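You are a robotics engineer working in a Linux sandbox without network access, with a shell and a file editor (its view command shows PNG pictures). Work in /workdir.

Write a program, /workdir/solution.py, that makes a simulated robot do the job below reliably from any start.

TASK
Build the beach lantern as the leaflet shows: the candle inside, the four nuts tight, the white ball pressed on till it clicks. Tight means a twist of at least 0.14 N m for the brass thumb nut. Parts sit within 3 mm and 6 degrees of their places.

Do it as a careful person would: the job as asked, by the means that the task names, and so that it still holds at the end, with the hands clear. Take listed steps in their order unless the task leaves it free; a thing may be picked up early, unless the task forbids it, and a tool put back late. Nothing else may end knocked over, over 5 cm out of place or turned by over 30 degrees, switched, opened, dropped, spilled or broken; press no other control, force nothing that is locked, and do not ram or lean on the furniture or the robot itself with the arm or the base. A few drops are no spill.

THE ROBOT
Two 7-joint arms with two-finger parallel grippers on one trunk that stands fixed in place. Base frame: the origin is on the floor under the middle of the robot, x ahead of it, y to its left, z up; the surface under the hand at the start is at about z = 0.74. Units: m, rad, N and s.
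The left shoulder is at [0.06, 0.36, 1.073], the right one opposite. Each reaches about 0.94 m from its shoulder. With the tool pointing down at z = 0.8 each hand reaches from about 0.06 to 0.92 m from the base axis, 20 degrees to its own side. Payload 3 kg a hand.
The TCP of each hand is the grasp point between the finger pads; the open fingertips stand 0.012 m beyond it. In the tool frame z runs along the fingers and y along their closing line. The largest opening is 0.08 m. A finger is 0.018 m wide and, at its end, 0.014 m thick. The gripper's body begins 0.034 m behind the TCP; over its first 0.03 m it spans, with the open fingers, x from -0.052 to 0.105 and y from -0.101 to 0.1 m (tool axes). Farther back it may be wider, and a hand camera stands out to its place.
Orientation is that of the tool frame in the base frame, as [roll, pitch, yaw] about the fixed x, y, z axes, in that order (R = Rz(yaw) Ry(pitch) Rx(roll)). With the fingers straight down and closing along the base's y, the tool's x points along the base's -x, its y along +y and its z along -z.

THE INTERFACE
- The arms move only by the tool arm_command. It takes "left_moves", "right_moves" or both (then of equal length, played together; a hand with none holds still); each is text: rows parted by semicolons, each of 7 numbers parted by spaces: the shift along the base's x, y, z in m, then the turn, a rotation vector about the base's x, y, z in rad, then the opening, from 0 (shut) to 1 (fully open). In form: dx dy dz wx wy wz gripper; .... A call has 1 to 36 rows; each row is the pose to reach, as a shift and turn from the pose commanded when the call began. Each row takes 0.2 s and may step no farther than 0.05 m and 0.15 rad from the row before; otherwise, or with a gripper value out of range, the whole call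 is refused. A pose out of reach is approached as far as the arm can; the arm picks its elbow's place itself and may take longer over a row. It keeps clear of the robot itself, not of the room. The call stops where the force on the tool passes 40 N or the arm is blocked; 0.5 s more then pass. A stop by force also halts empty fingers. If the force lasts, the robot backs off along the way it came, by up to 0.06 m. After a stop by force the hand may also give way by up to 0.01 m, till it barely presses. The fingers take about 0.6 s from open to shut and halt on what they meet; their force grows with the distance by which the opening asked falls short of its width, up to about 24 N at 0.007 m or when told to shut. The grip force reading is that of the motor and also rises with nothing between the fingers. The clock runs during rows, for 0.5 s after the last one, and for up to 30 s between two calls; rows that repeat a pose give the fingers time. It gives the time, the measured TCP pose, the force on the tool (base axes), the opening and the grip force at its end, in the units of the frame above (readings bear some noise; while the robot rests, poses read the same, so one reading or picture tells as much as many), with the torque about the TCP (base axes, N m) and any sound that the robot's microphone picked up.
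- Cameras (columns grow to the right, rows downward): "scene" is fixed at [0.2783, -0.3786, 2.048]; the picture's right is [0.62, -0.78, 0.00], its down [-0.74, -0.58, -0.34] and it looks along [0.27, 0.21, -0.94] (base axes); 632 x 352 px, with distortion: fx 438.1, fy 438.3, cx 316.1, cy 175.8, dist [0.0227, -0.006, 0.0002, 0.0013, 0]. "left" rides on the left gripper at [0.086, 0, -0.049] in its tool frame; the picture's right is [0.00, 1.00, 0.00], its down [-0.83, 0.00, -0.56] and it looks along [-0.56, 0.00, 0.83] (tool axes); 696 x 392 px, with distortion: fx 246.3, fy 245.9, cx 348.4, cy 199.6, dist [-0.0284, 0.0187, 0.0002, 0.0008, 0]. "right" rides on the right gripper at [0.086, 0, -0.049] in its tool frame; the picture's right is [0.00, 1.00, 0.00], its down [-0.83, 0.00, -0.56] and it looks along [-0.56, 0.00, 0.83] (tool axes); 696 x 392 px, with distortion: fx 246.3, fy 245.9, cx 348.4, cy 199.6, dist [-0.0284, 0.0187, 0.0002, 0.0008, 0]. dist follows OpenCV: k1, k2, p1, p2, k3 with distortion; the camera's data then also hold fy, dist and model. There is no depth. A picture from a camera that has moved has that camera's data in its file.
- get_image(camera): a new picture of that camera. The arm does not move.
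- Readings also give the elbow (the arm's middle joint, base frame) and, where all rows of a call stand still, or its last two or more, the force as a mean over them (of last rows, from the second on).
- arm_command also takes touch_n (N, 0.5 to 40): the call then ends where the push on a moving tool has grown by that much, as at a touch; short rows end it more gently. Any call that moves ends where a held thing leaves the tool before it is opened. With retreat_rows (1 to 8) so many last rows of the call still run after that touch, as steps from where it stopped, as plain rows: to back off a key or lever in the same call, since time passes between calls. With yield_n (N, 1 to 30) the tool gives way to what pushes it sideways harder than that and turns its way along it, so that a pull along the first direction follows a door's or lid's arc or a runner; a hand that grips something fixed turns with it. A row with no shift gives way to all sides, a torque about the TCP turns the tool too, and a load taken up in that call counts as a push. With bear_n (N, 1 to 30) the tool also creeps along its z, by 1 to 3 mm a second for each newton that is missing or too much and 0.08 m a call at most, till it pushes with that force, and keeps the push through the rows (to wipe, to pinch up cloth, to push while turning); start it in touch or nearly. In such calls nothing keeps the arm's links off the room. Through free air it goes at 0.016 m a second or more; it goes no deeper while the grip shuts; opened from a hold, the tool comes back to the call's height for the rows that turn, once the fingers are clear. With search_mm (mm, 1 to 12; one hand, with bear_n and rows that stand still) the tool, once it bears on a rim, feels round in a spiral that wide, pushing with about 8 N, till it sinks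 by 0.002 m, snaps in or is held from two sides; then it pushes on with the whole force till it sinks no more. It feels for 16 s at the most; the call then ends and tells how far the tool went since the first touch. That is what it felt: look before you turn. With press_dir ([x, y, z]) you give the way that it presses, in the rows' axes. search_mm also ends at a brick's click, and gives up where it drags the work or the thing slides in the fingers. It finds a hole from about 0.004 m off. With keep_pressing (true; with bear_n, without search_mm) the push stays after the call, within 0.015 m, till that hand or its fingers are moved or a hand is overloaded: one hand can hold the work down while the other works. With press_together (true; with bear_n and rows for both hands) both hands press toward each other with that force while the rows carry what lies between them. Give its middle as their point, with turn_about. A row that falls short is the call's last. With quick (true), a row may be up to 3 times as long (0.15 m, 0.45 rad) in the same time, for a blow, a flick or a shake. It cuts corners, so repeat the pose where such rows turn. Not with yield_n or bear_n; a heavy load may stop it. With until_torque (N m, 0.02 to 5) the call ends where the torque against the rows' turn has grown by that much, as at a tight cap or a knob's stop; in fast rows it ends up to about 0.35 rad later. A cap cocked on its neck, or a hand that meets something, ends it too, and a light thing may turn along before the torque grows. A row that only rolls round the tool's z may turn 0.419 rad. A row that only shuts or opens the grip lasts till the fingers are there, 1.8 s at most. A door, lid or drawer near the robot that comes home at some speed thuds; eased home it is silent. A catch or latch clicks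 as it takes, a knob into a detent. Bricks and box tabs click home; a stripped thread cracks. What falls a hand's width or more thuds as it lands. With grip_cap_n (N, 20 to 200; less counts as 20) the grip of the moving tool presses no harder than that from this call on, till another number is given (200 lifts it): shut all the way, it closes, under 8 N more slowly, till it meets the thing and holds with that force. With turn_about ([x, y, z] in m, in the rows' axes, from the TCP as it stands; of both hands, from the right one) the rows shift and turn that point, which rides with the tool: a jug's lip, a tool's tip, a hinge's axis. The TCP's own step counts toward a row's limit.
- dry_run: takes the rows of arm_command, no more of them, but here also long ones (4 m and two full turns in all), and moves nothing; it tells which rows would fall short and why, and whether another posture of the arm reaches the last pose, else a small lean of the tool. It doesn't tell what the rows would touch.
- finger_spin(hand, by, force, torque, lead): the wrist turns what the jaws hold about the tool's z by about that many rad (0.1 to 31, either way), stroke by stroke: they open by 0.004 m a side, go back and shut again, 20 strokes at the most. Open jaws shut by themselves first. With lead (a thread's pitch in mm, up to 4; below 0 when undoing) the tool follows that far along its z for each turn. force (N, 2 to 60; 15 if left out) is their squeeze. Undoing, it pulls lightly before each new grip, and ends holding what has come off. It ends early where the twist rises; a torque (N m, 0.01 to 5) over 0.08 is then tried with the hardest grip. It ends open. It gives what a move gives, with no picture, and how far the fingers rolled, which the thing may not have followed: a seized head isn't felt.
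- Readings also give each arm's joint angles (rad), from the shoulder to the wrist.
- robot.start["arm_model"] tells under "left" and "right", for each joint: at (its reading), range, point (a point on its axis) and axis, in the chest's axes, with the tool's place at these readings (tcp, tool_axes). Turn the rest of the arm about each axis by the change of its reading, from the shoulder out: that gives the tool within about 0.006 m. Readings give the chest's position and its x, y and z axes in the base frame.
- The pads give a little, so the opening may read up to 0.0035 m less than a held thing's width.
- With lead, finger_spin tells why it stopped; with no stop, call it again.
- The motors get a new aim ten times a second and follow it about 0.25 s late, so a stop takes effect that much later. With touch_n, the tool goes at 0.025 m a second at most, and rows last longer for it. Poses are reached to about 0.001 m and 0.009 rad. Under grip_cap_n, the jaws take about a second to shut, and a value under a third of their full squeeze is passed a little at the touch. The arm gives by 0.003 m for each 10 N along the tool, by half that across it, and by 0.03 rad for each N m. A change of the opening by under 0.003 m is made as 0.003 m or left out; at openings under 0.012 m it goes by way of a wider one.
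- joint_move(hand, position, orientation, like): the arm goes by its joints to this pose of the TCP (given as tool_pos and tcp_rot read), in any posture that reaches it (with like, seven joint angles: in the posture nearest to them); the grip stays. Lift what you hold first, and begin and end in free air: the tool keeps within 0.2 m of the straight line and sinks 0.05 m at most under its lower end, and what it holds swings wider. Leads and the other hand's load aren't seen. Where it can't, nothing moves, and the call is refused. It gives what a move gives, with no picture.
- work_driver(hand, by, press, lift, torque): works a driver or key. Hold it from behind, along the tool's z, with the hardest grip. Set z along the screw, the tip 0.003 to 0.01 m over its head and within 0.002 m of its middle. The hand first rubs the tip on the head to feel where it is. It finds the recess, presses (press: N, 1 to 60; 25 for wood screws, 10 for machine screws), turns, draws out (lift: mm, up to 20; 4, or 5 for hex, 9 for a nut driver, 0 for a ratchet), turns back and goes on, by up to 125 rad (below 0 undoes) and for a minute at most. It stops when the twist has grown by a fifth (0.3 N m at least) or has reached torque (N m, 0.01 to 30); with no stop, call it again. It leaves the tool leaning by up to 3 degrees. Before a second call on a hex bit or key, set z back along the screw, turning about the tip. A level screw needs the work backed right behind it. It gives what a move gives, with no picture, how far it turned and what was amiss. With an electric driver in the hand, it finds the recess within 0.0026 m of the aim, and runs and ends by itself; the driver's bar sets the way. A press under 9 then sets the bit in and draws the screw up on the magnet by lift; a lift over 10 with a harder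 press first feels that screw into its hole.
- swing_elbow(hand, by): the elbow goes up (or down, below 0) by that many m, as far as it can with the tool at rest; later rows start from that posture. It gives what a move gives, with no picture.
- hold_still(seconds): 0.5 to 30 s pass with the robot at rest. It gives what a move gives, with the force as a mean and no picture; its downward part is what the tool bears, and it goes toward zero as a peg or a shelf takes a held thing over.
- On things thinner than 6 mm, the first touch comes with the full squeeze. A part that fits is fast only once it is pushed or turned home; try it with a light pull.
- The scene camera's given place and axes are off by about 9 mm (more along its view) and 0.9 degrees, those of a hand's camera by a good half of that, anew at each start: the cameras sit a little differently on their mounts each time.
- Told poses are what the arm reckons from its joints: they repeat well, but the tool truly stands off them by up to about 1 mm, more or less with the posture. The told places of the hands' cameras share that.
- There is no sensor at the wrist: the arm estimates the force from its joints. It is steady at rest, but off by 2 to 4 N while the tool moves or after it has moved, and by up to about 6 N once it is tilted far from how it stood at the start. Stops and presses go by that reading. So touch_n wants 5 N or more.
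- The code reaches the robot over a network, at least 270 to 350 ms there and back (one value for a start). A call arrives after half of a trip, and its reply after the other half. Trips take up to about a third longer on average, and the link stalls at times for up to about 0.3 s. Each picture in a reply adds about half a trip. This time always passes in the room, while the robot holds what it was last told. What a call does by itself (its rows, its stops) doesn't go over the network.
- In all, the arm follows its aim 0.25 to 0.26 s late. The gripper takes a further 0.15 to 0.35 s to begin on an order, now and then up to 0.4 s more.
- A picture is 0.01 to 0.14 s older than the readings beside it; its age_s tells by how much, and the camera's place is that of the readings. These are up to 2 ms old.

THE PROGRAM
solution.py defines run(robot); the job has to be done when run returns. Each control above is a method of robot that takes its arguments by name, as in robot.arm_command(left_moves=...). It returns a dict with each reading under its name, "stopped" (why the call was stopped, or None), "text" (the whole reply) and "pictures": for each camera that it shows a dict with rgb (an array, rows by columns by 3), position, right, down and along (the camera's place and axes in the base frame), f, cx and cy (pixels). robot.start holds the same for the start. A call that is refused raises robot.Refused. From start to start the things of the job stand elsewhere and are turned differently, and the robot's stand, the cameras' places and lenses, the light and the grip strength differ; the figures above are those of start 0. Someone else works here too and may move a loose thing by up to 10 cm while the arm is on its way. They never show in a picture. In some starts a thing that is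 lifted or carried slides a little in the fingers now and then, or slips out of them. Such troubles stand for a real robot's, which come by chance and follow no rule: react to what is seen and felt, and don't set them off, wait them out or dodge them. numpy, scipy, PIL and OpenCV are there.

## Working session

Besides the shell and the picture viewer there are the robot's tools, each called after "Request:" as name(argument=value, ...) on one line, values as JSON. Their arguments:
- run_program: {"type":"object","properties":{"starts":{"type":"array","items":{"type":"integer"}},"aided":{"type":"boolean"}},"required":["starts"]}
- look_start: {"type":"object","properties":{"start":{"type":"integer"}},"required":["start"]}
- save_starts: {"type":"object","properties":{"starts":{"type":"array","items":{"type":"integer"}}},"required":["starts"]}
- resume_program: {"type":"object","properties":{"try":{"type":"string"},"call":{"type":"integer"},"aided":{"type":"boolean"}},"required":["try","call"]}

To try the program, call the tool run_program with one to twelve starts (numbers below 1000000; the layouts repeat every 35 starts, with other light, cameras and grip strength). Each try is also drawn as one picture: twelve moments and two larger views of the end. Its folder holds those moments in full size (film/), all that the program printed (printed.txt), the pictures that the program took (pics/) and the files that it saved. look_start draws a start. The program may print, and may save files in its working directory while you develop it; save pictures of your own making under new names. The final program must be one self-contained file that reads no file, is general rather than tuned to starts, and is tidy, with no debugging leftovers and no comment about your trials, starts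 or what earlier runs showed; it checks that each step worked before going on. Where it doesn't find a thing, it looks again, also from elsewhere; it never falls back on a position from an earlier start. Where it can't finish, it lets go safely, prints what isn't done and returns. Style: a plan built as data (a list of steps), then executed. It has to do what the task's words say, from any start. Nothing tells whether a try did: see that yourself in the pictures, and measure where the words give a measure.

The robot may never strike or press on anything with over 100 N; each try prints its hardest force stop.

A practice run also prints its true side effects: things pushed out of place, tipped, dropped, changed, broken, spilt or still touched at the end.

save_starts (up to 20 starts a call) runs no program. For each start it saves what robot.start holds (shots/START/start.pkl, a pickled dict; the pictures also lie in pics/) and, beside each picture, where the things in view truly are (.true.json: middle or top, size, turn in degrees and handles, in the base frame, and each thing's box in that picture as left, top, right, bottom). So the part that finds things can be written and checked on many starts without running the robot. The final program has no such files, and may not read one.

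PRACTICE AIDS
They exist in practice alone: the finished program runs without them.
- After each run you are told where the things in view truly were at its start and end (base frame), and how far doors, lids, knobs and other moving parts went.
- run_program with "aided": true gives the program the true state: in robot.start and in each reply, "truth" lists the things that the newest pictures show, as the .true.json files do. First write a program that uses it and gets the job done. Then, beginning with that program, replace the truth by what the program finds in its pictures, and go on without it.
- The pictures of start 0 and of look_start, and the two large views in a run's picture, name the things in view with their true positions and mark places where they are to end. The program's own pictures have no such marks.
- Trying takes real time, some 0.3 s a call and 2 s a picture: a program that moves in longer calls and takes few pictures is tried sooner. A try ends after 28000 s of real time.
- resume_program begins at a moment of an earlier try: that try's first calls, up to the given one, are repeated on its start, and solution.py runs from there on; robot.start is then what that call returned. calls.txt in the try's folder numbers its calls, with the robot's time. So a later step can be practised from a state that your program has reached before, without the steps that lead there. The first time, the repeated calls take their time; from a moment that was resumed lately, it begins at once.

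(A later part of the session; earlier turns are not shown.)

```bash
cd /workdir; cat src/40_arm.py src/50_scene.py src/55_planning.py
```

```text
# ---------------------------------------------------------------------------------------------
# The arms
# ---------------------------------------------------------------------------------------------

PITCH_MM = 0.8


class Arm:
    """One arm, with what is known of its tool and its camera."""

    def __init__(self, robot, name):
        self.robot, self.name = robot, name
        self.side = 1 if name == "left" else -1
        self.shoulder = np.array([0.06, 0.36 * self.side, 1.073])
        self.home = stance((0.38, 0.38 * self.side, 1.05))
        self.gate = stance((0.55, 0.34 * self.side, 1.05))      # here a twist of the arm hardly moves its elbow
        self.mount_error = np.eye(4)
        self.wood = unit(np.array([1.0, 0.62, 0.27]))
        self.bias = np.eye(4)
        self.opening = FULL_OPENING
        self.held = None
        self.source = None      # the tool pose at which it took what it holds
        self.heard = ""
        self.note(robot.start)
        self.tool = self.reading
        # Small differences from the usual mount are only the readings' noise.
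        offset = (inverse(self.reading @ MOUNT) @ camera_pose(robot.start["pictures"][name]))[:3, 3]
        self.mount = MOUNT @ pose(offset * (np.abs(offset) > 0.0025))

    def note(self, reply):
        self.reply = reply
        self.reading = pose(reply[self.name + "_tool_pos"],
                            Rotation.from_euler("xyz", reply[self.name + "_tcp_rot"]).as_matrix())
        self.gap = reply[self.name + "_finger_gap"]
        self.joints = np.array(reply[self.name + "_joint angles"])
        self.heard += reply.get("heard") or ""

    def look(self):
        """Takes a picture; its camera data also tell best where the tool stands."""
        view = View(self.robot.get_image(camera=self.name)["pictures"][self.name], self)
        self.tool = view.tool
        self.bias = inverse(self.reading) @ view.tool
        return view

    def azimuth(self, tool):
        return np.arctan2(*(tool[:3, 3] - self.shoulder)[1::-1])

    def wrist_turn(self, tool):
        """How far the wrist is turned from the middle of its range."""
        yaw = np.arctan2(-tool[0, 1], tool[1, 1])
        return wrapped(yaw - self.azimuth(tool) + self.side * QUARTER / 2)

    def stretch(self, tool):
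        """Distance from the shoulder to the wrist."""
        axis = tool[:3, 2]
        flange = tool[:3, 3] - 0.207 * axis - self.shoulder
        return np.linalg.norm(flange - 0.088 * unit(flange - axis * (flange @ axis)))

    def elbow_y(self, tool):
        """About where the elbow is at a pose; a turn of the wrist takes it along a little."""
        flange = tool @ pose(-0.207 * UP)
        return (flange[1, 3] - 0.44 * np.sin(self.azimuth(flange))
                - 0.022 * (self.wrist_turn(tool) - self.side * QUARTER / 2))

    def strain(self, tool):
        """How awkward a pose is, and the way up from it; infinite where the arm can't take it."""
        stretch = max(self.stretch(tool), self.stretch(shifted(tool, (0.99 - tool[2, 3]) * UP)))
        wrist = abs(self.wrist_turn(tool))
        lean = tool[:2, 2]
        outward, sideways = lean @ turn(self.azimuth(tool) * UP)[:2, :2]
        if (stretch > 0.71 or self.stretch(tool) < 0.25 or wrist > 2.65
                or outward < -0.16 or abs(sideways) > 0.45 or self.side * tool[1, 3] < -0.16):
            return np.inf
        return 15 * max(0, stretch - 0.65) + 0.12 * max(0, wrist - 0.8) ** 2 + 2.5 * np.linalg.norm(lean) + abs(sideways)

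    def vantage(self, place, height):
        """A point at the height, about over a place, that is within easy reach and away from the walls."""
        x, y = min(place[0, 3], 0.74), self.side * np.clip(self.side * place[1, 3], -0.13, 0.4)
        offset = np.array([x, y]) - self.shoulder[:2]
        return np.append(self.shoulder[:2] + unit(offset) * np.clip(np.linalg.norm(offset), 0.46, 0.7), height)

    def line(self, start, goal, step):
        """Poses from start to goal, no farther apart than step; the wrist keeps to its range."""
        yaws = [self.wrist_turn(p) + self.azimuth(p) - self.side * QUARTER / 2 for p in (start, goal)]
        lean, last_lean = (turn(-yaw * UP) @ p[:3, :3] for yaw, p in zip(yaws, (start, goal)))
        swing, shift = turn_vector(last_lean @ lean.T), goal[:3, 3] - start[:3, 3]
        angle = np.hypot(yaws[1] - yaws[0], np.linalg.norm(swing))
        count = max(1, int(np.ceil(max(np.linalg.norm(shift) / step, angle / 0.13))))
        return [pose(start[:3, 3] + k * shift,
                     turn((yaws[0] + k * (yaws[1] - yaws[0])) * UP) @ turn(k * swing) @ lean)
                for k in np.arange(1, count + 1) / count]

    def play(self, poses, **options):
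        """Runs one call through the poses and tells whether it was stopped."""
        rows = [(*(p[:3, 3] - self.tool[:3, 3]), *turn_vector(p[:3, :3] @ self.tool[:3, :3].T),
                 self.opening / FULL_OPENING) for p in poses]
        text = "; ".join(" ".join(f"{value:.5f}" for value in row) for row in rows)
        self.note(self.robot.arm_command(**{self.name + "_moves": text}, **options))
        stopped = bool(self.reply["stopped"])
        self.tool = self.reading @ self.bias if stopped or "bear_n" in options else poses[-1]
        return stopped

    def follow(self, poses, **options):
        """Runs through any number of poses and tells whether it was stopped."""
        while poses:
            turned_by = np.cumsum([np.linalg.norm(turn_vector(b[:3, :3] @ a[:3, :3].T))
                                   for a, b in zip([self.tool] + poses, poses[:36])])
            count = int((turned_by < 3).sum())
            if self.play(poses[:count], **options):
                return True
            poses = poses[count:]
        return False

    def go(self, *goals, step=0.04, first=()):
        """Moves through free air along straight lines, resting at each goal."""
        poses = list(first)
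        for goal in goals:
            poses += self.line(poses[-1] if poses else self.tool, goal, step) + [goal]
        if self.follow(poses):
            raise Trouble(f"the {self.name} hand was stopped on its way")
        if np.linalg.norm((self.reading @ self.bias - self.tool)[:3, 3]) > 0.006:
            self.tool = self.reading @ self.bias
            raise Trouble(f"the {self.name} hand fell short")

    def twist_for(self, goal):
        """By how much the upper arm's two roll joints are set too far against each other for a goal.

        That swings the elbow aside; when the arm reaches far, it should keep a little inward.
        """
        wanted = -self.side * np.clip(2 * (apart(goal, pose(self.shoulder)) - 0.55), 0, 0.3)
        return self.joints[0] - self.joints[2] - wanted

    def untwist(self, goal):
        excess = self.twist_for(goal)
        if abs(excess) > 0.15:
            with contextlib.suppress(self.robot.Refused):
                self.note(self.robot.joint_move(
                    hand=self.name, position=list(self.reply[self.name + "_tool_pos"]),
                    orientation=list(self.reply[self.name + "_tcp_rot"]),
                    like=(self.joints + 0.65 * excess * np.array([-1, 0, 1, 0, 0, 0, 0])).tolist()))
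                self.tool = self.reading @ self.bias

    def aim(self, place):
        """The tool pose that brings the held part into a place.

        The wrist can't make very small turns, so then the part's underside alone is aimed.
        """
        tool = place @ inverse(self.held.place)
        if np.linalg.norm(turn_vector(tool[:3, :3] @ self.tool[:3, :3].T)) < 0.012:
            return pose(place[:3, 3] - self.tool[:3, :3] @ self.held.place[:3, 3], self.tool[:3, :3])
        return tool

    def holds(self):
        """Whether the fingers still have what they took."""
        return self.held is not None and 0.4 * self.held.kind.width < self.gap < self.held.kind.width + 0.005

    def feel(self, goal, step=0.004, force=6):
        """Moves gently to the goal and tells whether it touched something on the way."""
        return self.follow(self.line(self.tool, goal, step) + [goal], touch_n=force)

    def set_fingers(self, opening):
        self.opening = opening
        self.play([self.tool])

    def spin(self, angle, torque, floor):
        """Screws the nut between the fingers down, and rolls the open hand back, no lower than the floor.

        Gives the angle that the fingers went, and whether the twist reached the torque.
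        """
        rotation = self.tool[:3, :3]
        self.note(self.robot.finger_spin(hand=self.name, by=float(angle), force=45, torque=torque, lead=PITCH_MM))
        rolled, tight = abs(self.reply.get("fingers rolled", 0)), "torque asked for" in (self.reply["stopped"] or "")
        self.opening = NUT.opening
        x, y, z = self.look().tool[:3, 3]
        self.go(pose((x, y, max(z, floor)), rotation))
        return rolled, tight


# ---------------------------------------------------------------------------------------------
# What stands where, and how much room that leaves
# ---------------------------------------------------------------------------------------------

class Clutter:
    """Bodies, each a solid with its pose, made ready for clearance checks."""

    def __init__(self, bodies):
        self.bodies = [(solid, inverse(place)) for solid, place in bodies]
        wires = [carry(place, solid.wire) for solid, place in bodies]
        self.boxes = np.array([(wire.min(axis=0), wire.max(axis=0)) for wire in wires])
        self.points = np.vstack(wires)

    def room(self, other, frame, most=0.03):
        """The gap between these bodies and the others, which are placed at the frame."""
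        return min(self.gap_to(carry(frame, other.points), most),
                   other.gap_to(carry(inverse(frame), self.points), most))

    def gap_to(self, points, most):
        points = points[((points > self.boxes.min(axis=(0, 1)) - most) & (points < self.boxes.max(axis=(0, 1)) + most)).all(axis=1)]
        if len(points):
            near = ((self.boxes[:, 0] - most < points.max(axis=0)) & (self.boxes[:, 1] + most > points.min(axis=0))).all(axis=1)
            for k in np.flatnonzero(near):
                solid, into = self.bodies[k]
                most = min(most, solid.distance(carry(into, points)).min())
        return most


def fixed_together(solids):
    return [(solid, np.eye(4)) for solid in solids]


class Scene:
    """The lantern so far, base first, and the loose parts and the fixtures, as last seen."""

    def __init__(self):
        self.lantern, self.loose, self.fixtures = [], [], []
        self.bounds = None
        self.failed = []        # tool poses from which a part could not be taken

    def furnish(self, views):
        """Finds the table's edges, the leaflet and the walls."""
        front, right, left = table_bounds(views)
        leaflet = find_leaflet(views)
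        back = leaflet[0, 3] + 0.2
        self.bounds = (front, back - 0.01), (right, left)
        self.fixtures = Part(LEAFLET, leaflet).bodies() + fixed_together(
            [box((front, back), (right - 0.1, right - 0.005), (TABLE, 1.3)),
             box((back, back + 0.1), (right, left), (TABLE, 1.3))])
        strip = find_strip(views, leaflet)
        if strip is not None:
            self.fixtures += Part(STRIP, strip).bodies()

    def add_racks(self):
        """Takes the racks to lie under the rows of posts and panes."""
        for kind, half_width, overhang, height in ((POST, 0.018, 0.03, 0.01), (PANE, 0.057, 0.03, 0.02)):
            row = np.array([part.place[:2, 3] for part in self.of_kind(kind)])
            if len(row) > 1:
                along = np.linalg.svd(row - row.mean(axis=0))[2][0]
                self.fixtures.append((slab(np.ptp(row @ along) / 2 + overhang, half_width, 0, height),
                                      upright(*row.mean(axis=0), TABLE, np.arctan2(along[1], along[0]))))

    def identify(self, views, held=()):
        """Finds the lantern and the loose parts afresh; each hides its place from those after it."""
        if self.lantern:
            self.find_lantern(views, [np.eye(4)], self.lantern_guesses(views))
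        self.loose = []
        for kind in (BASE, FRAME, POST, PANE, HOOD, CANDLE, CUP, NUT, BALL):
            missing = self.missing(kind, held)
            for place in find(views, kind, missing, self.bounds, self.screens()) if missing else []:
                if not self.on_lantern(place):
                    self.loose.append(Part(kind, place))

    def screens(self, without=None):
        """The leaflet and the parts that may hide others."""
        parts = self.lantern + [part for part in self.loose if part is not without and part.kind is not FRAME]
        return self.fixtures[:1] + [body for part in parts for body in part.bodies()]

    def missing(self, kind, held=()):
        return kind.count - sum(part.kind is kind for part in [*self.lantern, *self.loose, *held])

    def on_lantern(self, place):
        return bool(self.lantern) and np.abs((inverse(self.origin) @ place)[:2, 3]).max() < 0.06

    def lantern_guesses(self, views):
        """Moves that would bring the lantern's uppermost blue plate to where such a plate shows."""
        plate = [part for part in self.lantern if part.kind.tint == "blue"][-1]
        for _, place in candidates(views, replace(plate.kind, rest=plate.place[2, 3] - TABLE), self.bounds)[:3]:
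            yield from (way @ inverse(level(plate.place)) for way in ways_round(plate.kind, place))

    def find_lantern(self, views, likely, unlikely):
        """Corrects the lantern's place, starting from guesses at how it has been moved."""
        def attempt(change):
            parts = [Part(part.kind, change @ part.place) for part in self.lantern]
            near = sorted(views, key=lambda view: apart(view.camera, parts[0].place))[:4]
            correction, fit = refine_together(near, [part for part in parts if part.kind is not PANE], parts[0].place,
                                              (0.005, 0.005, 0.06), (8, 5, 3, 2, 1.5), parts)
            return fit.share - 0.02 * abs(yaw_of(change)), correction @ change

        results = [attempt(change) for change in likely]
        if max(share for share, _ in results) < 0.62:
            results += [attempt(change) for change in unlikely]
        share, change = max(results, key=lambda pair: pair[0])
        if share < 0.42:
            raise Trouble("the lantern is not to be seen")
        self.move_lantern(change)

    def shows_filled(self, views, seat):
        """Whether the views show a part in the seat."""
        _, fit = refine(views, seat.kind, self.origin @ seat.place, (0.001, 0.001, 0.001, FIXED, FIXED, FIXED),
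                        (3, 2, 1.5), [body for part in self.lantern if part is not seat.part for body in part.bodies()])
        return fit.share > seat.sure

    def begin_lantern(self, base):
        self.loose.remove(base)
        base.place = upright(*base.place[:2, 3], TABLE, yaw_of(base.place))
        self.lantern = [base] + [Part(ROD, base.place @ upright(*rod, 0)) for rod in RODS]

    def move_lantern(self, change):
        for part in self.lantern:
            part.place = change @ part.place

    @property
    def origin(self):
        """The frame in which the seats are given."""
        return self.lantern[0].place

    def of_kind(self, kind):
        return [part for part in self.loose if part.kind is kind]

    def top(self):
        """The height of the tallest part."""
        return max([TABLE + ROD_TOP] + [part.place[2, 3] + part.kind.shape.height for part in self.lantern])

    def bodies(self, without=None):
        return self.fixtures + [body for part in self.lantern + self.loose if part is not without for body in part.bodies()]

    def misgiving(self, tool):
        """How often a part could not be taken from about this pose."""
        return sum(apart(tool, other) < 0.015 and np.abs(tool - other).max() < 0.4 for other in self.failed)


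# ---------------------------------------------------------------------------------------------
# Choosing grips, places and ways
# ---------------------------------------------------------------------------------------------

HAND_BODY = Clutter(fixed_together(HAND))


class Judge:
    """Rates tool poses for taking or leaving one part: lower is better, infinite won't do."""

    def __init__(self, scene, part):
        self.clutter = Clutter(scene.bodies(without=part))
        self.fingers = Clutter(fixed_together(finger_solids(part.kind.opening)))
        self.wall = scene.bounds[1][0]
        self.known = {}

    def rate(self, arm, tool):
        key = (arm, (tool.round(4) + 0.0).tobytes())
            elbow_room = arm.elbow_y(tool) - self.wall
            self.known[key] = arm.strain(tool) + (30 * max(0, 0.17 - elbow_room) if elbow_room > 0.125 else np.inf)
            if self.known[key] < np.inf:
                self.known[key] += self.crowding(tool)

    def crowding(self, tool):
        room = min(self.clutter.room(HAND_BODY, tool), carry(tool, HAND_BODY.points)[:, 2].min() - TABLE)
        if room < 0.004:
            return np.inf
        finger_room = self.clutter.room(self.fingers, shifted(tool, 0.003 * UP), 0.012)
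        return np.inf if finger_room < 0.002 else 20 * max(0, 0.02 - room) + 40 * (0.012 - finger_room)


@dataclass
class Transfer:
    """Which arm takes which part by which grip, and the pose in which it leaves it."""

    cost: float
    arm: Arm
    part: Part
    grip: np.ndarray
    goal: np.ndarray


def leverage(kind, grip):
    """How far from the part's middle a grip holds it; a shift aside counts extra."""
    return np.linalg.norm(grip[:3, 3] - kind.shape.height / 2 * UP) + 0.25 * np.linalg.norm(grip[:2, 3])


def best_transfer(scene, arms, parts, grips, goals):
    """The easiest way to bring one of the parts, by one of the grips, into one of the poses, or None."""
    best = Transfer(np.inf, None, None, None, None)
    for part in parts:
        judge = Judge(scene, part)
        least = min(leverage(part.kind, grip) for grip in grips)
        takes = [(arm.strain(part.settled @ grip), arm, grip) for arm in arms for grip in grips]
        for strain, arm, grip in sorted(takes, key=lambda take: take[0]):
            if strain >= best.cost:
                break
            tool = part.settled @ grip
            cost = judge.rate(arm, tool) + 40 * (leverage(part.kind, grip) - least) + scene.misgiving(tool)
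            for goal in goals if cost < best.cost else []:
                total = cost + judge.rate(arm, goal @ grip) + 0.1 * abs(arm.wrist_turn(goal @ grip) - arm.wrist_turn(tool))
                if total < best.cost:
                    best = Transfer(total, arm, part, grip, goal)
    return best if best.arm else None


def best_righting(scene, arms, part):
    """The best way to tip a toppled part toward upright, so that it drops onto its foot when let go, or None."""
    judge = Judge(scene, part)
    leaves = [stance(spot[:3, 3] + 0.018 * UP, yaw, tilt)
              for spot in free_spots(scene, part) for yaw in np.arange(12) * np.pi / 6 for tilt in TILTS]
    best = Transfer(np.inf, None, None, None, None)
    for arm, half_turns, askew, tilt in itertools.product(arms, (0, 1), (0, 0.15, -0.15, 0.3, -0.3), TILTS):
        take = stance(part.middle, np.arctan2(*part.place[1::-1, 2]) + half_turns * np.pi + askew, tilt)
        take = take @ pose(min(0, (part.middle[2] - TABLE - lowest_grip(tilt)) / np.cos(tilt)) * UP)
        cost = judge.rate(arm, take) + 3 * abs(askew) + scene.misgiving(take)
        grip = inverse(part.place) @ take
        for leave in leaves if cost < best.cost else []:
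            goal = leave @ inverse(grip)
            total = cost + judge.rate(arm, leave) + 7 * np.arccos(min(1, abs(goal[2, 2])))
            if total < best.cost:
                best = Transfer(total, arm, part, grip, resting(part.kind, goal))
    return best if best.arm else None


def free_spots(scene, part, site=None):
    """A few places on the table, not far off, with room all round for a small part."""
    (front, _), (right, left) = scene.bounds
    points = grid(TABLE, (max(front + 0.08, 0.38), 0.74), (right + 0.16, left - 0.1), 0.02).reshape(-1, 3)
    reach = np.linalg.norm(part.kind.shape.wire[:, :2], axis=1).max()
    bodies = scene.bodies(without=part) + ([] if site is None else Part(BASE, site).bodies())
    others = np.vstack([carry(place, solid.wire) for solid, place in bodies])
    tall = others[:, 2] > TABLE + 0.04
    room, hand_room = (cKDTree(some[:, :2]).query(points[:, :2])[0] for some in (others, others[tall]))
    cost = (np.linalg.norm(points - part.place[:3, 3], axis=1)
            + 8 * np.maximum(0, 0.05 + reach - room) + 4 * np.maximum(0, 0.12 - hand_room))
    spots = []
    for k in np.argsort(cost):
        spot = pose(points[k])
        if len(spots) < 6 and room[k] > max(reach + 0.025, 0.065) and all(apart(spot, other) > 0.05 for other in spots):
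            spots.append(spot)
    return spots


def building_sites(scene, base):
    """Poses for the base, best first, each with the small parts that are in the way there."""
    small = [part for part in scene.loose if part.kind.turns == 0]
    heavy = Clutter(scene.fixtures + [body for part in scene.loose if part not in [base, *small] for body in part.bodies()])
    plate = BASE.shape.solids[0]
    footprint = Clutter(fixed_together([plate]))
    radii = np.array([part.kind.shape.wire[:, 0].max() for part in small])
    centres = np.array([part.place[:3, 3] for part in small]) + 0.01 * UP
    front = scene.bounds[0][0]
    here = level(base.place)
    places = [here] + [upright(*point, yaw) for point in grid(TABLE, (0.44, 0.64), (-0.1, 0.06), 0.01).reshape(-1, 3)
                       for yaw in yaw_of(here) + np.arange(-3, 3) * QUARTER / 6]
    sites = []
    for place in places:
        rods = carry(place, square(0.047, 0))
        reach = np.hypot(rods[:, 0] - 0.06, np.abs(rods[:, 1]) + 0.36).max()
        if reach < 0.75 and np.abs(rods[:, 1]).max() < 0.15 and rods[:, 0].min() > front + 0.05:
            room = heavy.room(footprint, place, 0.06)
            gaps = plate.distance(carry(inverse(place), centres)) - radii
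            if room > (0.012 if place is not here else -np.inf):
                cost = (10 * max(0, reach - 0.7) + 20 * (0.06 - room) + 0.3 * (place is not here)
                        + 3 * np.linalg.norm(place[:2, 3] - (0.52, -0.02))
                        + np.interp(gaps, (0.03, 0.06), (0.7, 0)).sum())
                sites.append((cost, place, [part for part, gap in zip(small, gaps) if gap < 0.03]))
    return [site[1:] for site in sorted(sites, key=lambda site: site[0])]


def clear_way(scene, arm, goal, floor):
    """Waypoints up, across and down to the goal, with all that the hand holds above the floor."""
    held = arm.held.bodies() if arm.held else []
    hand = Clutter(fixed_together(HAND + finger_solids(arm.opening)) + held)
    clutter = Clutter(scene.bodies())
    ends = arm.tool, goal
    hang = max(end[2, 3] - carry(end, hand.points)[:, 2].min() for end in ends)
    lowest = max(floor + hang, min(end[2, 3] for end in ends))
    for margin in (0.02, 0.008, 0.003):
        for height in np.arange(lowest, 1.12, 0.02):
            first, last = (shifted(end, max(0, height - end[2, 3]) * UP) for end in ends)
            needed = min(margin, *(0.8 * clutter.room(hand, end) for end in (first, last)))
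            for back in (0, 0.08, 0.16) if needed > min(margin, 0.009) - 1e-6 else ():
                turning = [shifted(end, -back * heading(arm.azimuth(end))) for end in (first, last)]
                way = [first] + turning * (back > 0) + [last]
                poses = [p for a, b in zip(way, way[1:]) for p in arm.line(a, b, 0.02)]
                if all(clutter.room(hand, p) >= needed for p in poses):
                    return way + [goal]
    raise Trouble(f"there is no clear way for the {arm.name} hand")
```

```bash
cd /workdir; cat src/60_steps.py src/90_run.py
```

```text
# ---------------------------------------------------------------------------------------------
# The steps
# ---------------------------------------------------------------------------------------------

LOOKOUTS = {"left": ((0.38, 0.05), (0.68, 0.05), (0.68, 0.2), (0.68, 0.35), (0.38, 0.3)),
            "right": ((0.38, -0.17), (0.68, -0.17), (0.72, -0.38), (0.38, -0.38))}
VARIATIONS = ((0, 0, 0), (0.03, 0.04, 0.25), (-0.03, 0.02, -0.25))                      # ahead, inward, yaw
CIRCUIT = ((0, 0, 0), (-1.4, 0, 0), (0, 0.3, 0.06), (1.4, 0, 0), (0, -0.4, 0.03))       # yaw, tilt, set back
NUDGES = ((0, 0), (0, 0), (0.001, 0), (-0.001, 0), (0, 0.0008), (0, -0.0008))           # along the tool's x and y
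HOVER = 0.06
FREE_THREAD = 36                # how far a nut turns on its rod before it nears the frame
SNUG = 0.15                     # the twist at which running a nut down ends
TIGHT = (0.2, 0.18, 0.2, 0.17, SNUG)    # the twists asked for in turn, as the pads may slip at the hardest
PRESSES = (26, 34, 39)


@dataclass(eq=False)
class Seat:
    """Where a part belongs."""

    kind: Kind
    place: np.ndarray           # in the base's frame
    entry: float                # height of its underside where it first meets the lantern
    guides: tuple               # the kind of part that it has to meet, and how many of the nearest
    proud: float = 0.0018       # how far above its place a light push may leave it
    straight: bool = False      # whether the fingers have to point straight down
    sight: float = 0.028        # how far above the entry it lets the camera see the guides
    aside: float = 0.0          # how far along the tool's x it is held out of the way for that
    sure: float = 0.42          # the share of its edges that have to show to prove it there
    part: Part = None           # the part that fills it

    @property
    def grips(self):
        return [grip for grip in self.kind.grips if not self.straight or grip[2, 2] < -0.999]

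    @property
    def depth(self):
        return self.entry - self.place[2, 3]


class Builder:
    """The robot at work on the lantern."""

    def __init__(self, robot):
        self.arms = [Arm(robot, "left"), Arm(robot, "right")]
        self.scene = Scene()
        self.overviews = 0
        self.offered = None     # the seat over which a part was last held

    # Getting about

    def nearer_arm(self, place):
        return min(self.arms, key=lambda arm: apart(pose(arm.shoulder), place))

    def steer(self, arm, goal, floor=None):
        """Goes over all parts to the goal; the arm is untwisted before its elbow goes out toward a wall."""
        def way(end):
            return clear_way(self.scene, arm, end, floor or self.scene.top() + 0.02) if self.scene.fixtures else [end]

        was_out, goes_out = (arm.side * arm.elbow_y(end) > 0.33 for end in (arm.tool, goal))
        if goes_out and (not was_out or abs(arm.twist_for(goal)) > 0.35) and not arm.held:
            arm.go(*way(arm.gate))
            arm.untwist(goal)
        arm.go(*way(goal))

    def park(self, but=None):
        for arm in self.arms:
            if arm is not but and apart(arm.tool, arm.home) > 0.01:
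                self.steer(arm, arm.home)

    def travel(self, arm, goal, floor=None):
        self.park(but=arm)
        self.steer(arm, goal, floor)

    def rise(self, arm):
        """Goes straight up, gently at first, till the hand and its load are above all parts."""
        hang = arm.held.kind.shape.height + 0.012 if arm.held else 0.015
        lift = self.scene.top() + 0.02 + hang - arm.tool[2, 3]
        if lift > 0.002:
            gentle = arm.line(arm.tool, shifted(arm.tool, min(lift, 0.03) * UP), 0.01)
            arm.go(shifted(arm.tool, lift * UP), step=0.03, first=gentle)

    # Looking

    def tour(self, arm, stances):
        """Takes a picture from each of the stances, which are above everything."""
        if not arm.held:
            arm.opening = FULL_OPENING
        views = []
        for tool in stances:
            self.travel(arm, tool)
            views.append(arm.look())
        return views

    def overview(self):
        """Pictures of the whole table, from other places than the last time."""
        ahead, inward, yaw = VARIATIONS[self.overviews % len(VARIATIONS)]
        self.overviews += 1
        return [view for arm in self.arms for view in self.tour(
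            arm, [stance((x + ahead, y - arm.side * inward, 1.05), yaw) for x, y in LOOKOUTS[arm.name]])]

    def circuit(self, arm, place, height, steps=CIRCUIT):
        """Pictures of one place from several sides."""
        centre = arm.vantage(place, height)
        azimuth = arm.azimuth(pose(centre))
        return self.tour(arm, [stance(centre - back * heading(azimuth), azimuth + yaw, tilt) for yaw, tilt, back in steps])

    def survey(self):
        """Calibrates the hand cameras on the blue plates, and finds the fixtures and the parts."""
        views = self.overview()
        for arm in self.arms:
            arm.wood = unit(np.median([view.wood for view in views if view.arm is arm], axis=0))
        plates = [(kind, likeliest(views, kind, ((0.3, 1.0), (-0.6, 0.36)))) for kind in (BASE, FRAME)]
        for arm in reversed(self.arms):
            views += self.circuit(arm, plates[0][1], 0.93)
        if calibrate(views, plates).share < 0.7:
            raise Trouble("the pictures don't agree with each other")
        self.scene.furnish(views)
        self.scene.identify(views)
        self.scene.add_racks()

    def look_again(self):
        """Gets the hands clear and finds everything anew."""
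        for arm in self.arms:
            if arm.held and not arm.holds():
                self.let_go(arm)
            self.rise(arm)
        if self.scene.fixtures:
            self.scene.identify(self.overview(), self.in_hand())

    def in_hand(self):
        return [arm.held for arm in self.arms if arm.held]

    def loose(self, kind):
        parts = self.scene.of_kind(kind)
        if not parts:
            raise Trouble(f"no {kind.name} is to be seen")
        return parts

    def confirm(self, views, part):
        """Corrects a loose part's place from close by."""
        bodies = self.scene.bodies(without=part)
        place, fit = refine(views, part.kind, part.place, (0.004, 0.004, *part.play), (8, 5, 3, 2, 1.5), bodies)
        if fit.shares[-1] < (0.4 if len(views) == 1 else 0.3):
            raise Trouble(f"the {part.kind.name} is not where it was")
        part.place = place

    def check_hold(self, arm):
        """Measures how the part sits in the fingers; gives the picture."""
        if not arm.holds():
            raise Trouble(f"the {arm.held.kind.name} is not in the fingers")
        view = arm.look()
        arm.held.place = refine_held(view, arm.held.kind, arm.held.place)
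        return view

    def sight_seat(self, view, seat):
        """Corrects the lantern's place from a picture, and gives the seat's by its guides."""
        scene = self.scene
        around = scene.lantern + ([Part(view.held.kind, view.tool @ view.arm.held.place)] if view.held else [])
        change, fit = refine_together([view], [part for part in scene.lantern if part.kind is not PANE], scene.origin,
                                      (0.003, 0.003, 0.02), (6, 4, 3, 2, 1.5), around)
        if fit.share < 0.4:
            raise Trouble("the lantern is not where it was")
        scene.move_lantern(change)
        place = scene.origin @ seat.place
        kind, count = (seat.kind, 1) if seat.part else seat.guides
        guides = sorted((part for part in scene.lantern if part.kind is kind), key=lambda part: apart(part.place, place))
        change, _ = refine_together([view], guides[:count], place, (0.001, 0.001, 0.01 if count > 1 else FIXED),
                                    (3, 2, 1.5), around)
        return change @ place

    # Handling loose parts

    def pick(self, transfer):
        arm, part = transfer.arm, transfer.part
        arm.opening = part.kind.opening
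        self.travel(arm, shifted(part.settled @ transfer.grip, HOVER * UP))
        views = []
        for height in (0.02, 0):
            views.append(arm.look())
            self.confirm(views, part)
            tool = part.settled @ transfer.grip
            if arm.feel(shifted(tool, height * UP)):
                self.scene.failed.append(tool)
                raise Trouble(f"the hand met something on its way to the {part.kind.name}")
        arm.set_fingers(0)
        self.scene.loose.remove(part)
        arm.held, arm.source = Part(part.kind, inverse(transfer.grip)), tool
        if not arm.holds():
            self.scene.failed.append(tool)
            raise Trouble(f"the fingers missed the {part.kind.name}")

    def let_go(self, arm):
        arm.set_fingers(arm.held.kind.opening)
        arm.held = None

    def set_down(self, arm, tool):
        """Lowers the held part at about the tool pose till it is borne, and leaves it there."""
        self.travel(arm, shifted(tool, 0.035 * UP), TABLE + 0.035)
        arm.feel(shifted(tool, -0.004 * UP), step=0.002)
        self.let_go(arm)
        self.rise(arm)

    def put_back(self):
        for arm in self.arms:
            if arm.held:
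                self.set_down(arm, arm.source)

    def move(self, part, spots):
        """Stands a part in one of the spots on the table."""
        goals = [way for spot in spots for way in ways_round(part.kind, spot)]
        transfer = best_transfer(self.scene, self.arms, [part], part.kind.grips, goals)
        if not part.kind.turns and (transfer is None or transfer.cost > 4):
            transfer = best_transfer(self.scene, self.arms, [part], cramped_grips(part.kind), goals)
        if transfer is None:
            raise Trouble(f"the {part.kind.name} can't be reached")
        self.pick(transfer)
        self.set_down(transfer.arm, transfer.goal @ transfer.grip)
        part.place = transfer.goal
        self.scene.loose.append(part)
        self.confirm([transfer.arm.look()], part)

    def inspect(self, part):
        """Finds a toppled part anew from close by; what it leant on may be gone."""
        x, y = part.place[:2, 3]
        views = self.circuit(self.nearer_arm(part.place), part.place, self.scene.top() + 0.05)
        places = find(views, part.kind, 1, ((x - 0.03, x + 0.03), (y - 0.03, y + 0.03)), self.scene.screens(without=part))
        if not places:
            raise Trouble(f"the {part.kind.name} is not where it was")
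        part.place = places[0]

    def stand_up(self, part):
        self.inspect(part)
        if not part.stands:
            transfer = best_righting(self.scene, self.arms, part)
            if transfer is None:
                raise Trouble(f"the toppled {part.kind.name} can't be reached")
            self.pick(transfer)
            self.set_down(transfer.arm, transfer.goal @ transfer.grip)
            self.look_again()

    def fetch(self, seat):
        """Picks up a part for the seat, unless a hand has one; gives the arm and the part's way round."""
        scene = self.scene
        for _ in range(6):
            place = scene.origin @ seat.place
            goals = ways_round(seat.kind, place)
            for arm in self.arms:
                if arm.held:
                    judge = Judge(scene, arm.held)
                    cost, k = min((judge.rate(arm, goal @ inverse(arm.held.place)), k) for k, goal in enumerate(goals))
                    if cost < np.inf and (not seat.straight or arm.held.place[2, 2] < -0.998):
                        return arm, inverse(place) @ goals[k]
                    self.put_back()
                    self.look_again()
            parts = self.loose(seat.kind)
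            transfer = best_transfer(scene, self.arms, [part for part in parts if part.stands], seat.grips, goals)
            if transfer:
                self.pick(transfer)
                self.rise(transfer.arm)
                return transfer.arm, inverse(place) @ transfer.goal
            if parts[0].stands:
                self.move(parts[0], free_spots(scene, parts[0]))
            else:
                self.stand_up(parts[0])
        raise Trouble(f"no grip on the {seat.kind.name} suits its place")

    # Working on the lantern

    def line_up(self, arm, seat, way, nudge):
        """Brings the held part to just above its entry; gives the tool pose that would seat it."""
        place = self.scene.origin @ seat.place
        seated = place @ way @ inverse(arm.held.place) @ pose((seat.aside, 0, 0))
        self.travel(arm, shifted(seated, (self.scene.top() + seat.sight + 0.002 - place[2, 3]) * UP))
        self.offered = seat
        for height, aside in ((seat.sight, seat.aside), (0.006, 0)):
            place = self.sight_seat(self.check_hold(arm), seat)
            seated = arm.aim(place @ way) @ pose((nudge[0] + aside, nudge[1], 0))
            if arm.feel(shifted(seated, (seat.depth + height) * UP)):
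                raise Trouble(f"the {seat.kind.name} met something above its place")
        arm.look()
        return arm.aim(place @ way) @ pose((*nudge, 0))

    def offer(self, seat):
        """Lowers a part into the seat as far as a light push takes it; gives the arm that holds it."""
        arm, way = self.fetch(seat)
        for attempt, nudge in enumerate(NUDGES):
            seated = self.line_up(arm, seat, way, nudge)
            if not arm.feel(shifted(seated, (seat.depth - 0.006) * UP), step=0.0015):
                arm.feel(shifted(seated, -0.006 * UP), step=0.003, force=10)
            # A long part that keeps stopping just short has slid in the fingers.
            if arm.look().tool[2, 3] - seated[2, 3] < seat.proud + 0.005 * (attempt > 1 and seat.depth > 0.05):
                return arm
            arm.go(shifted(arm.tool, (seated[2, 3] + seat.depth + 0.02 - arm.tool[2, 3]) * UP), step=0.008)
        if not seat.kind.turns:
            self.rise(arm)
            self.put_back()
        raise Trouble(f"the {seat.kind.name} won't go in")

    def accept(self, views, seat):
        """Counts the seat's part to the lantern, if the views show it there."""
        if self.scene.shows_filled(views, seat):
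            seat.part = Part(seat.kind, self.scene.origin @ seat.place)
            self.scene.lantern.append(seat.part)

    def is_filled(self, seat):
        """Whether the seat has its part; looks, if the part has gone missing over it."""
        if not seat.part and self.offered is seat and self.scene.missing(seat.kind, self.in_hand()):
            place = self.scene.origin @ seat.place
            self.accept(self.circuit(self.nearer_arm(place), place, self.scene.top() + 0.07, CIRCUIT[::2]), seat)
        return seat.part is not None

    def leave(self, arm, seat):
        """Takes the open hand off a part, and checks that the part has stayed in its seat."""
        arm.go(shifted(arm.tool, 0.012 * UP), step=0.006)
        views = [arm.look()]
        self.rise(arm)
        self.accept(views + [arm.look()], seat)
        if not seat.part:
            raise Trouble(f"the {seat.kind.name} does not show in its place")

    def hover(self, seat, height, opening):
        """Brings the handier hand straight down to a height over the origin of a seat's part."""
        judge = Judge(self.scene, seat.part)
        cost, arm, tool = min(((judge.rate(arm, tool), arm, tool) for arm in self.arms for tool in
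                               (stance(seat.part.place[:3, 3] + height * UP, yaw) for yaw in np.arange(24) * np.pi / 12)),
                              key=lambda option: option[0])
        if cost == np.inf:
            raise Trouble(f"the {seat.kind.name} can't be reached")
        arm.opening = FULL_OPENING / 2
        self.travel(arm, shifted(tool, 0.04 * UP))
        for above in (0.02, 0):
            place = self.sight_seat(arm.look(), seat)
            arm.opening = arm.opening if above else opening
            if arm.feel(pose(place[:3, 3] + (height + above) * UP, tool[:3, :3])):
                raise Trouble(f"the hand met something on its way to the {seat.kind.name}")
        return arm

    def turn_nut(self, arm, seat, angle, torque):
        """Spins a nut as Arm.spin does, and follows the lantern, which the hand may drag along."""
        nut = (self.scene.origin @ seat.place)[:3, 3]
        result = arm.spin(angle, torque, nut[2] + NUT_GRIP)
        view = arm.look()
        before = self.scene.origin
        guesses = [upright(*view.tool[:2, 3], 0, yaw) @ pose((*-nut[:2], 0)) for yaw in np.arange(0.16, -1.2, -0.08)]
        self.scene.find_lantern([view], guesses[1:4], guesses[:1] + guesses[4:])
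        if abs(yaw_of(self.scene.origin @ inverse(before))) > 0.5:
            raise Trouble("the lantern turns with the nut")
        return result

    # The steps of the plan

    def place_base(self):
        """Brings the base to where both hands reach all of it."""
        scene = self.scene
        if self.in_hand():
            self.put_back()
            self.look_again()
        base = self.loose(BASE)[0]
        for site, in_the_way in building_sites(scene, base)[:1]:
            for part in in_the_way:
                self.move(part, free_spots(scene, part, site))
            if apart(site, base.place) > 0.001:
                self.move(base, [site])
            return scene.begin_lantern(base)
        raise Trouble("there is no room to build in")

    def insert(self, seat):
        if not self.is_filled(seat):
            arm = self.offer(seat)
            self.let_go(arm)
            self.leave(arm, seat)

    def screw_on(self, seat):
        """Runs a nut down its rod till it is snug on the frame."""
        if self.is_filled(seat):
            return
        arm = self.offer(seat)
        arm.held = None
        remaining = FREE_THREAD
        for _ in range(12):
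            rolled, tight = self.turn_nut(arm, seat, np.clip(remaining, 2.4, 18), SNUG)
            remaining -= rolled
            if tight:
                break
        self.leave(arm, seat)

    def tighten(self, seat):
        """Takes a fresh grip on a nut and turns it by short strokes till it stands a hard twist."""
        arm = self.hover(seat, NUT_GRIP, NUT.opening)
        for torque in TIGHT * 4:
            rolled, tight = self.turn_nut(arm, seat, 0.4 if torque > SNUG else 2, torque)
            if tight and rolled < 0.35:
                return self.rise(arm)
        raise Trouble("the nut does not grow tight")

    def press_home(self, seat):
        """Presses on the ball with the shut fingertips till it clicks."""
        def clicked():
            return any("snap" in arm.heard for arm in self.arms)

        if not clicked():
            arm = self.hover(seat, seat.kind.shape.height + 0.024, 0)
            for force in PRESSES:
                if not clicked():
                    arm.feel(shifted(arm.tool, -0.03 * UP), step=0.0015, force=force)
            self.rise(arm)
        if not clicked():
            raise Trouble("no click was heard")

    def withdraw(self):
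        """Puts back whatever a hand holds, and takes the hands away."""
        for arm in self.arms:
            if arm.held and not arm.holds():
                self.let_go(arm)
            self.rise(arm)
        self.put_back()
        self.park()


# ---------------------------------------------------------------------------------------------
# The plan, in the leaflet's order
# ---------------------------------------------------------------------------------------------

TRIES = 5


def plan():
    """The steps, each with what it does in words, its action and the action's arguments."""
    cup = Seat(CUP, pose(0.017 * UP), BASE_TOP, (BASE, 1))
    candle = Seat(CANDLE, pose(0.0185 * UP), 0.035, (CUP, 1))
    posts = [Seat(POST, upright(*rod, 0.016, (k + 2) * QUARTER), ROD_TOP, (ROD, 1), sure=0.6)
             for k, rod in enumerate(RODS)]
    panes = [Seat(PANE, upright(0, 0, BASE_TOP, k * QUARTER) @ pose((0, 0.047, 0)), 0.12, (POST, 2), sure=0.7)
             for k in range(4)]
    frame = Seat(FRAME, pose(0.12 * UP), ROD_TOP, (ROD, 4), sight=0.04, aside=-0.026)
    nuts = [Seat(NUT, pose((*RODS[k], 0.13)), ROD_TOP, (ROD, 1), proud=0.0066, straight=True, sight=0.018)
            for k in (0, 2, 1, 3)]
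    hood = Seat(HOOD, pose(0.123 * UP), 0.13, (FRAME, 1))
    ball = Seat(BALL, pose(0.1686 * UP), 0.179, (HOOD, 1), proud=0.005, straight=True)
    return [
        ("look over the table", Builder.survey),
        ("bring the base within reach", Builder.place_base),
        ("set the cup into the base", Builder.insert, cup),
        ("stand the candle in the cup", Builder.insert, candle),
        *[(f"slide post {k} over its rod", Builder.insert, post) for k, post in enumerate(posts, 1)],
        *[(f"slide pane {k} into its grooves", Builder.insert, pane) for k, pane in enumerate(panes, 1)],
        ("lay the top frame on", Builder.insert, frame),
        *[(f"screw nut {k} on", Builder.screw_on, nut) for k, nut in enumerate(nuts, 1)],
        *[(f"tighten nut {k}", Builder.tighten, nut) for k, nut in enumerate(nuts, 1)],
        ("set the hood into the frame", Builder.insert, hood),
        ("set the ball on the hood's pin", Builder.insert, ball),
        ("press the ball till it clicks", Builder.press_home, ball),
        ("take the hands away", Builder.withdraw),
    ]


def carry_out(robot, builder, name, action, *arguments):
    """Does a step, looking anew before each further try; tells whether it got done."""
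    for attempt in range(TRIES):
        try:
            if attempt:
                builder.look_again()
            action(builder, *arguments)
            return True
        except (Trouble, robot.Refused) as trouble:
            print(f"Could not {name}: {trouble}.")
    return False


def run(robot):
    builder = Builder(robot)
    steps = plan()
    for k, step in enumerate(steps):
        if not carry_out(robot, builder, *step):
            carry_out(robot, builder, *steps[-1])
            print("Not done: " + "; ".join(name for name, *_ in steps[k:-1] or steps[-1:]) + ".")
            return
    print("The lantern is built.")
```

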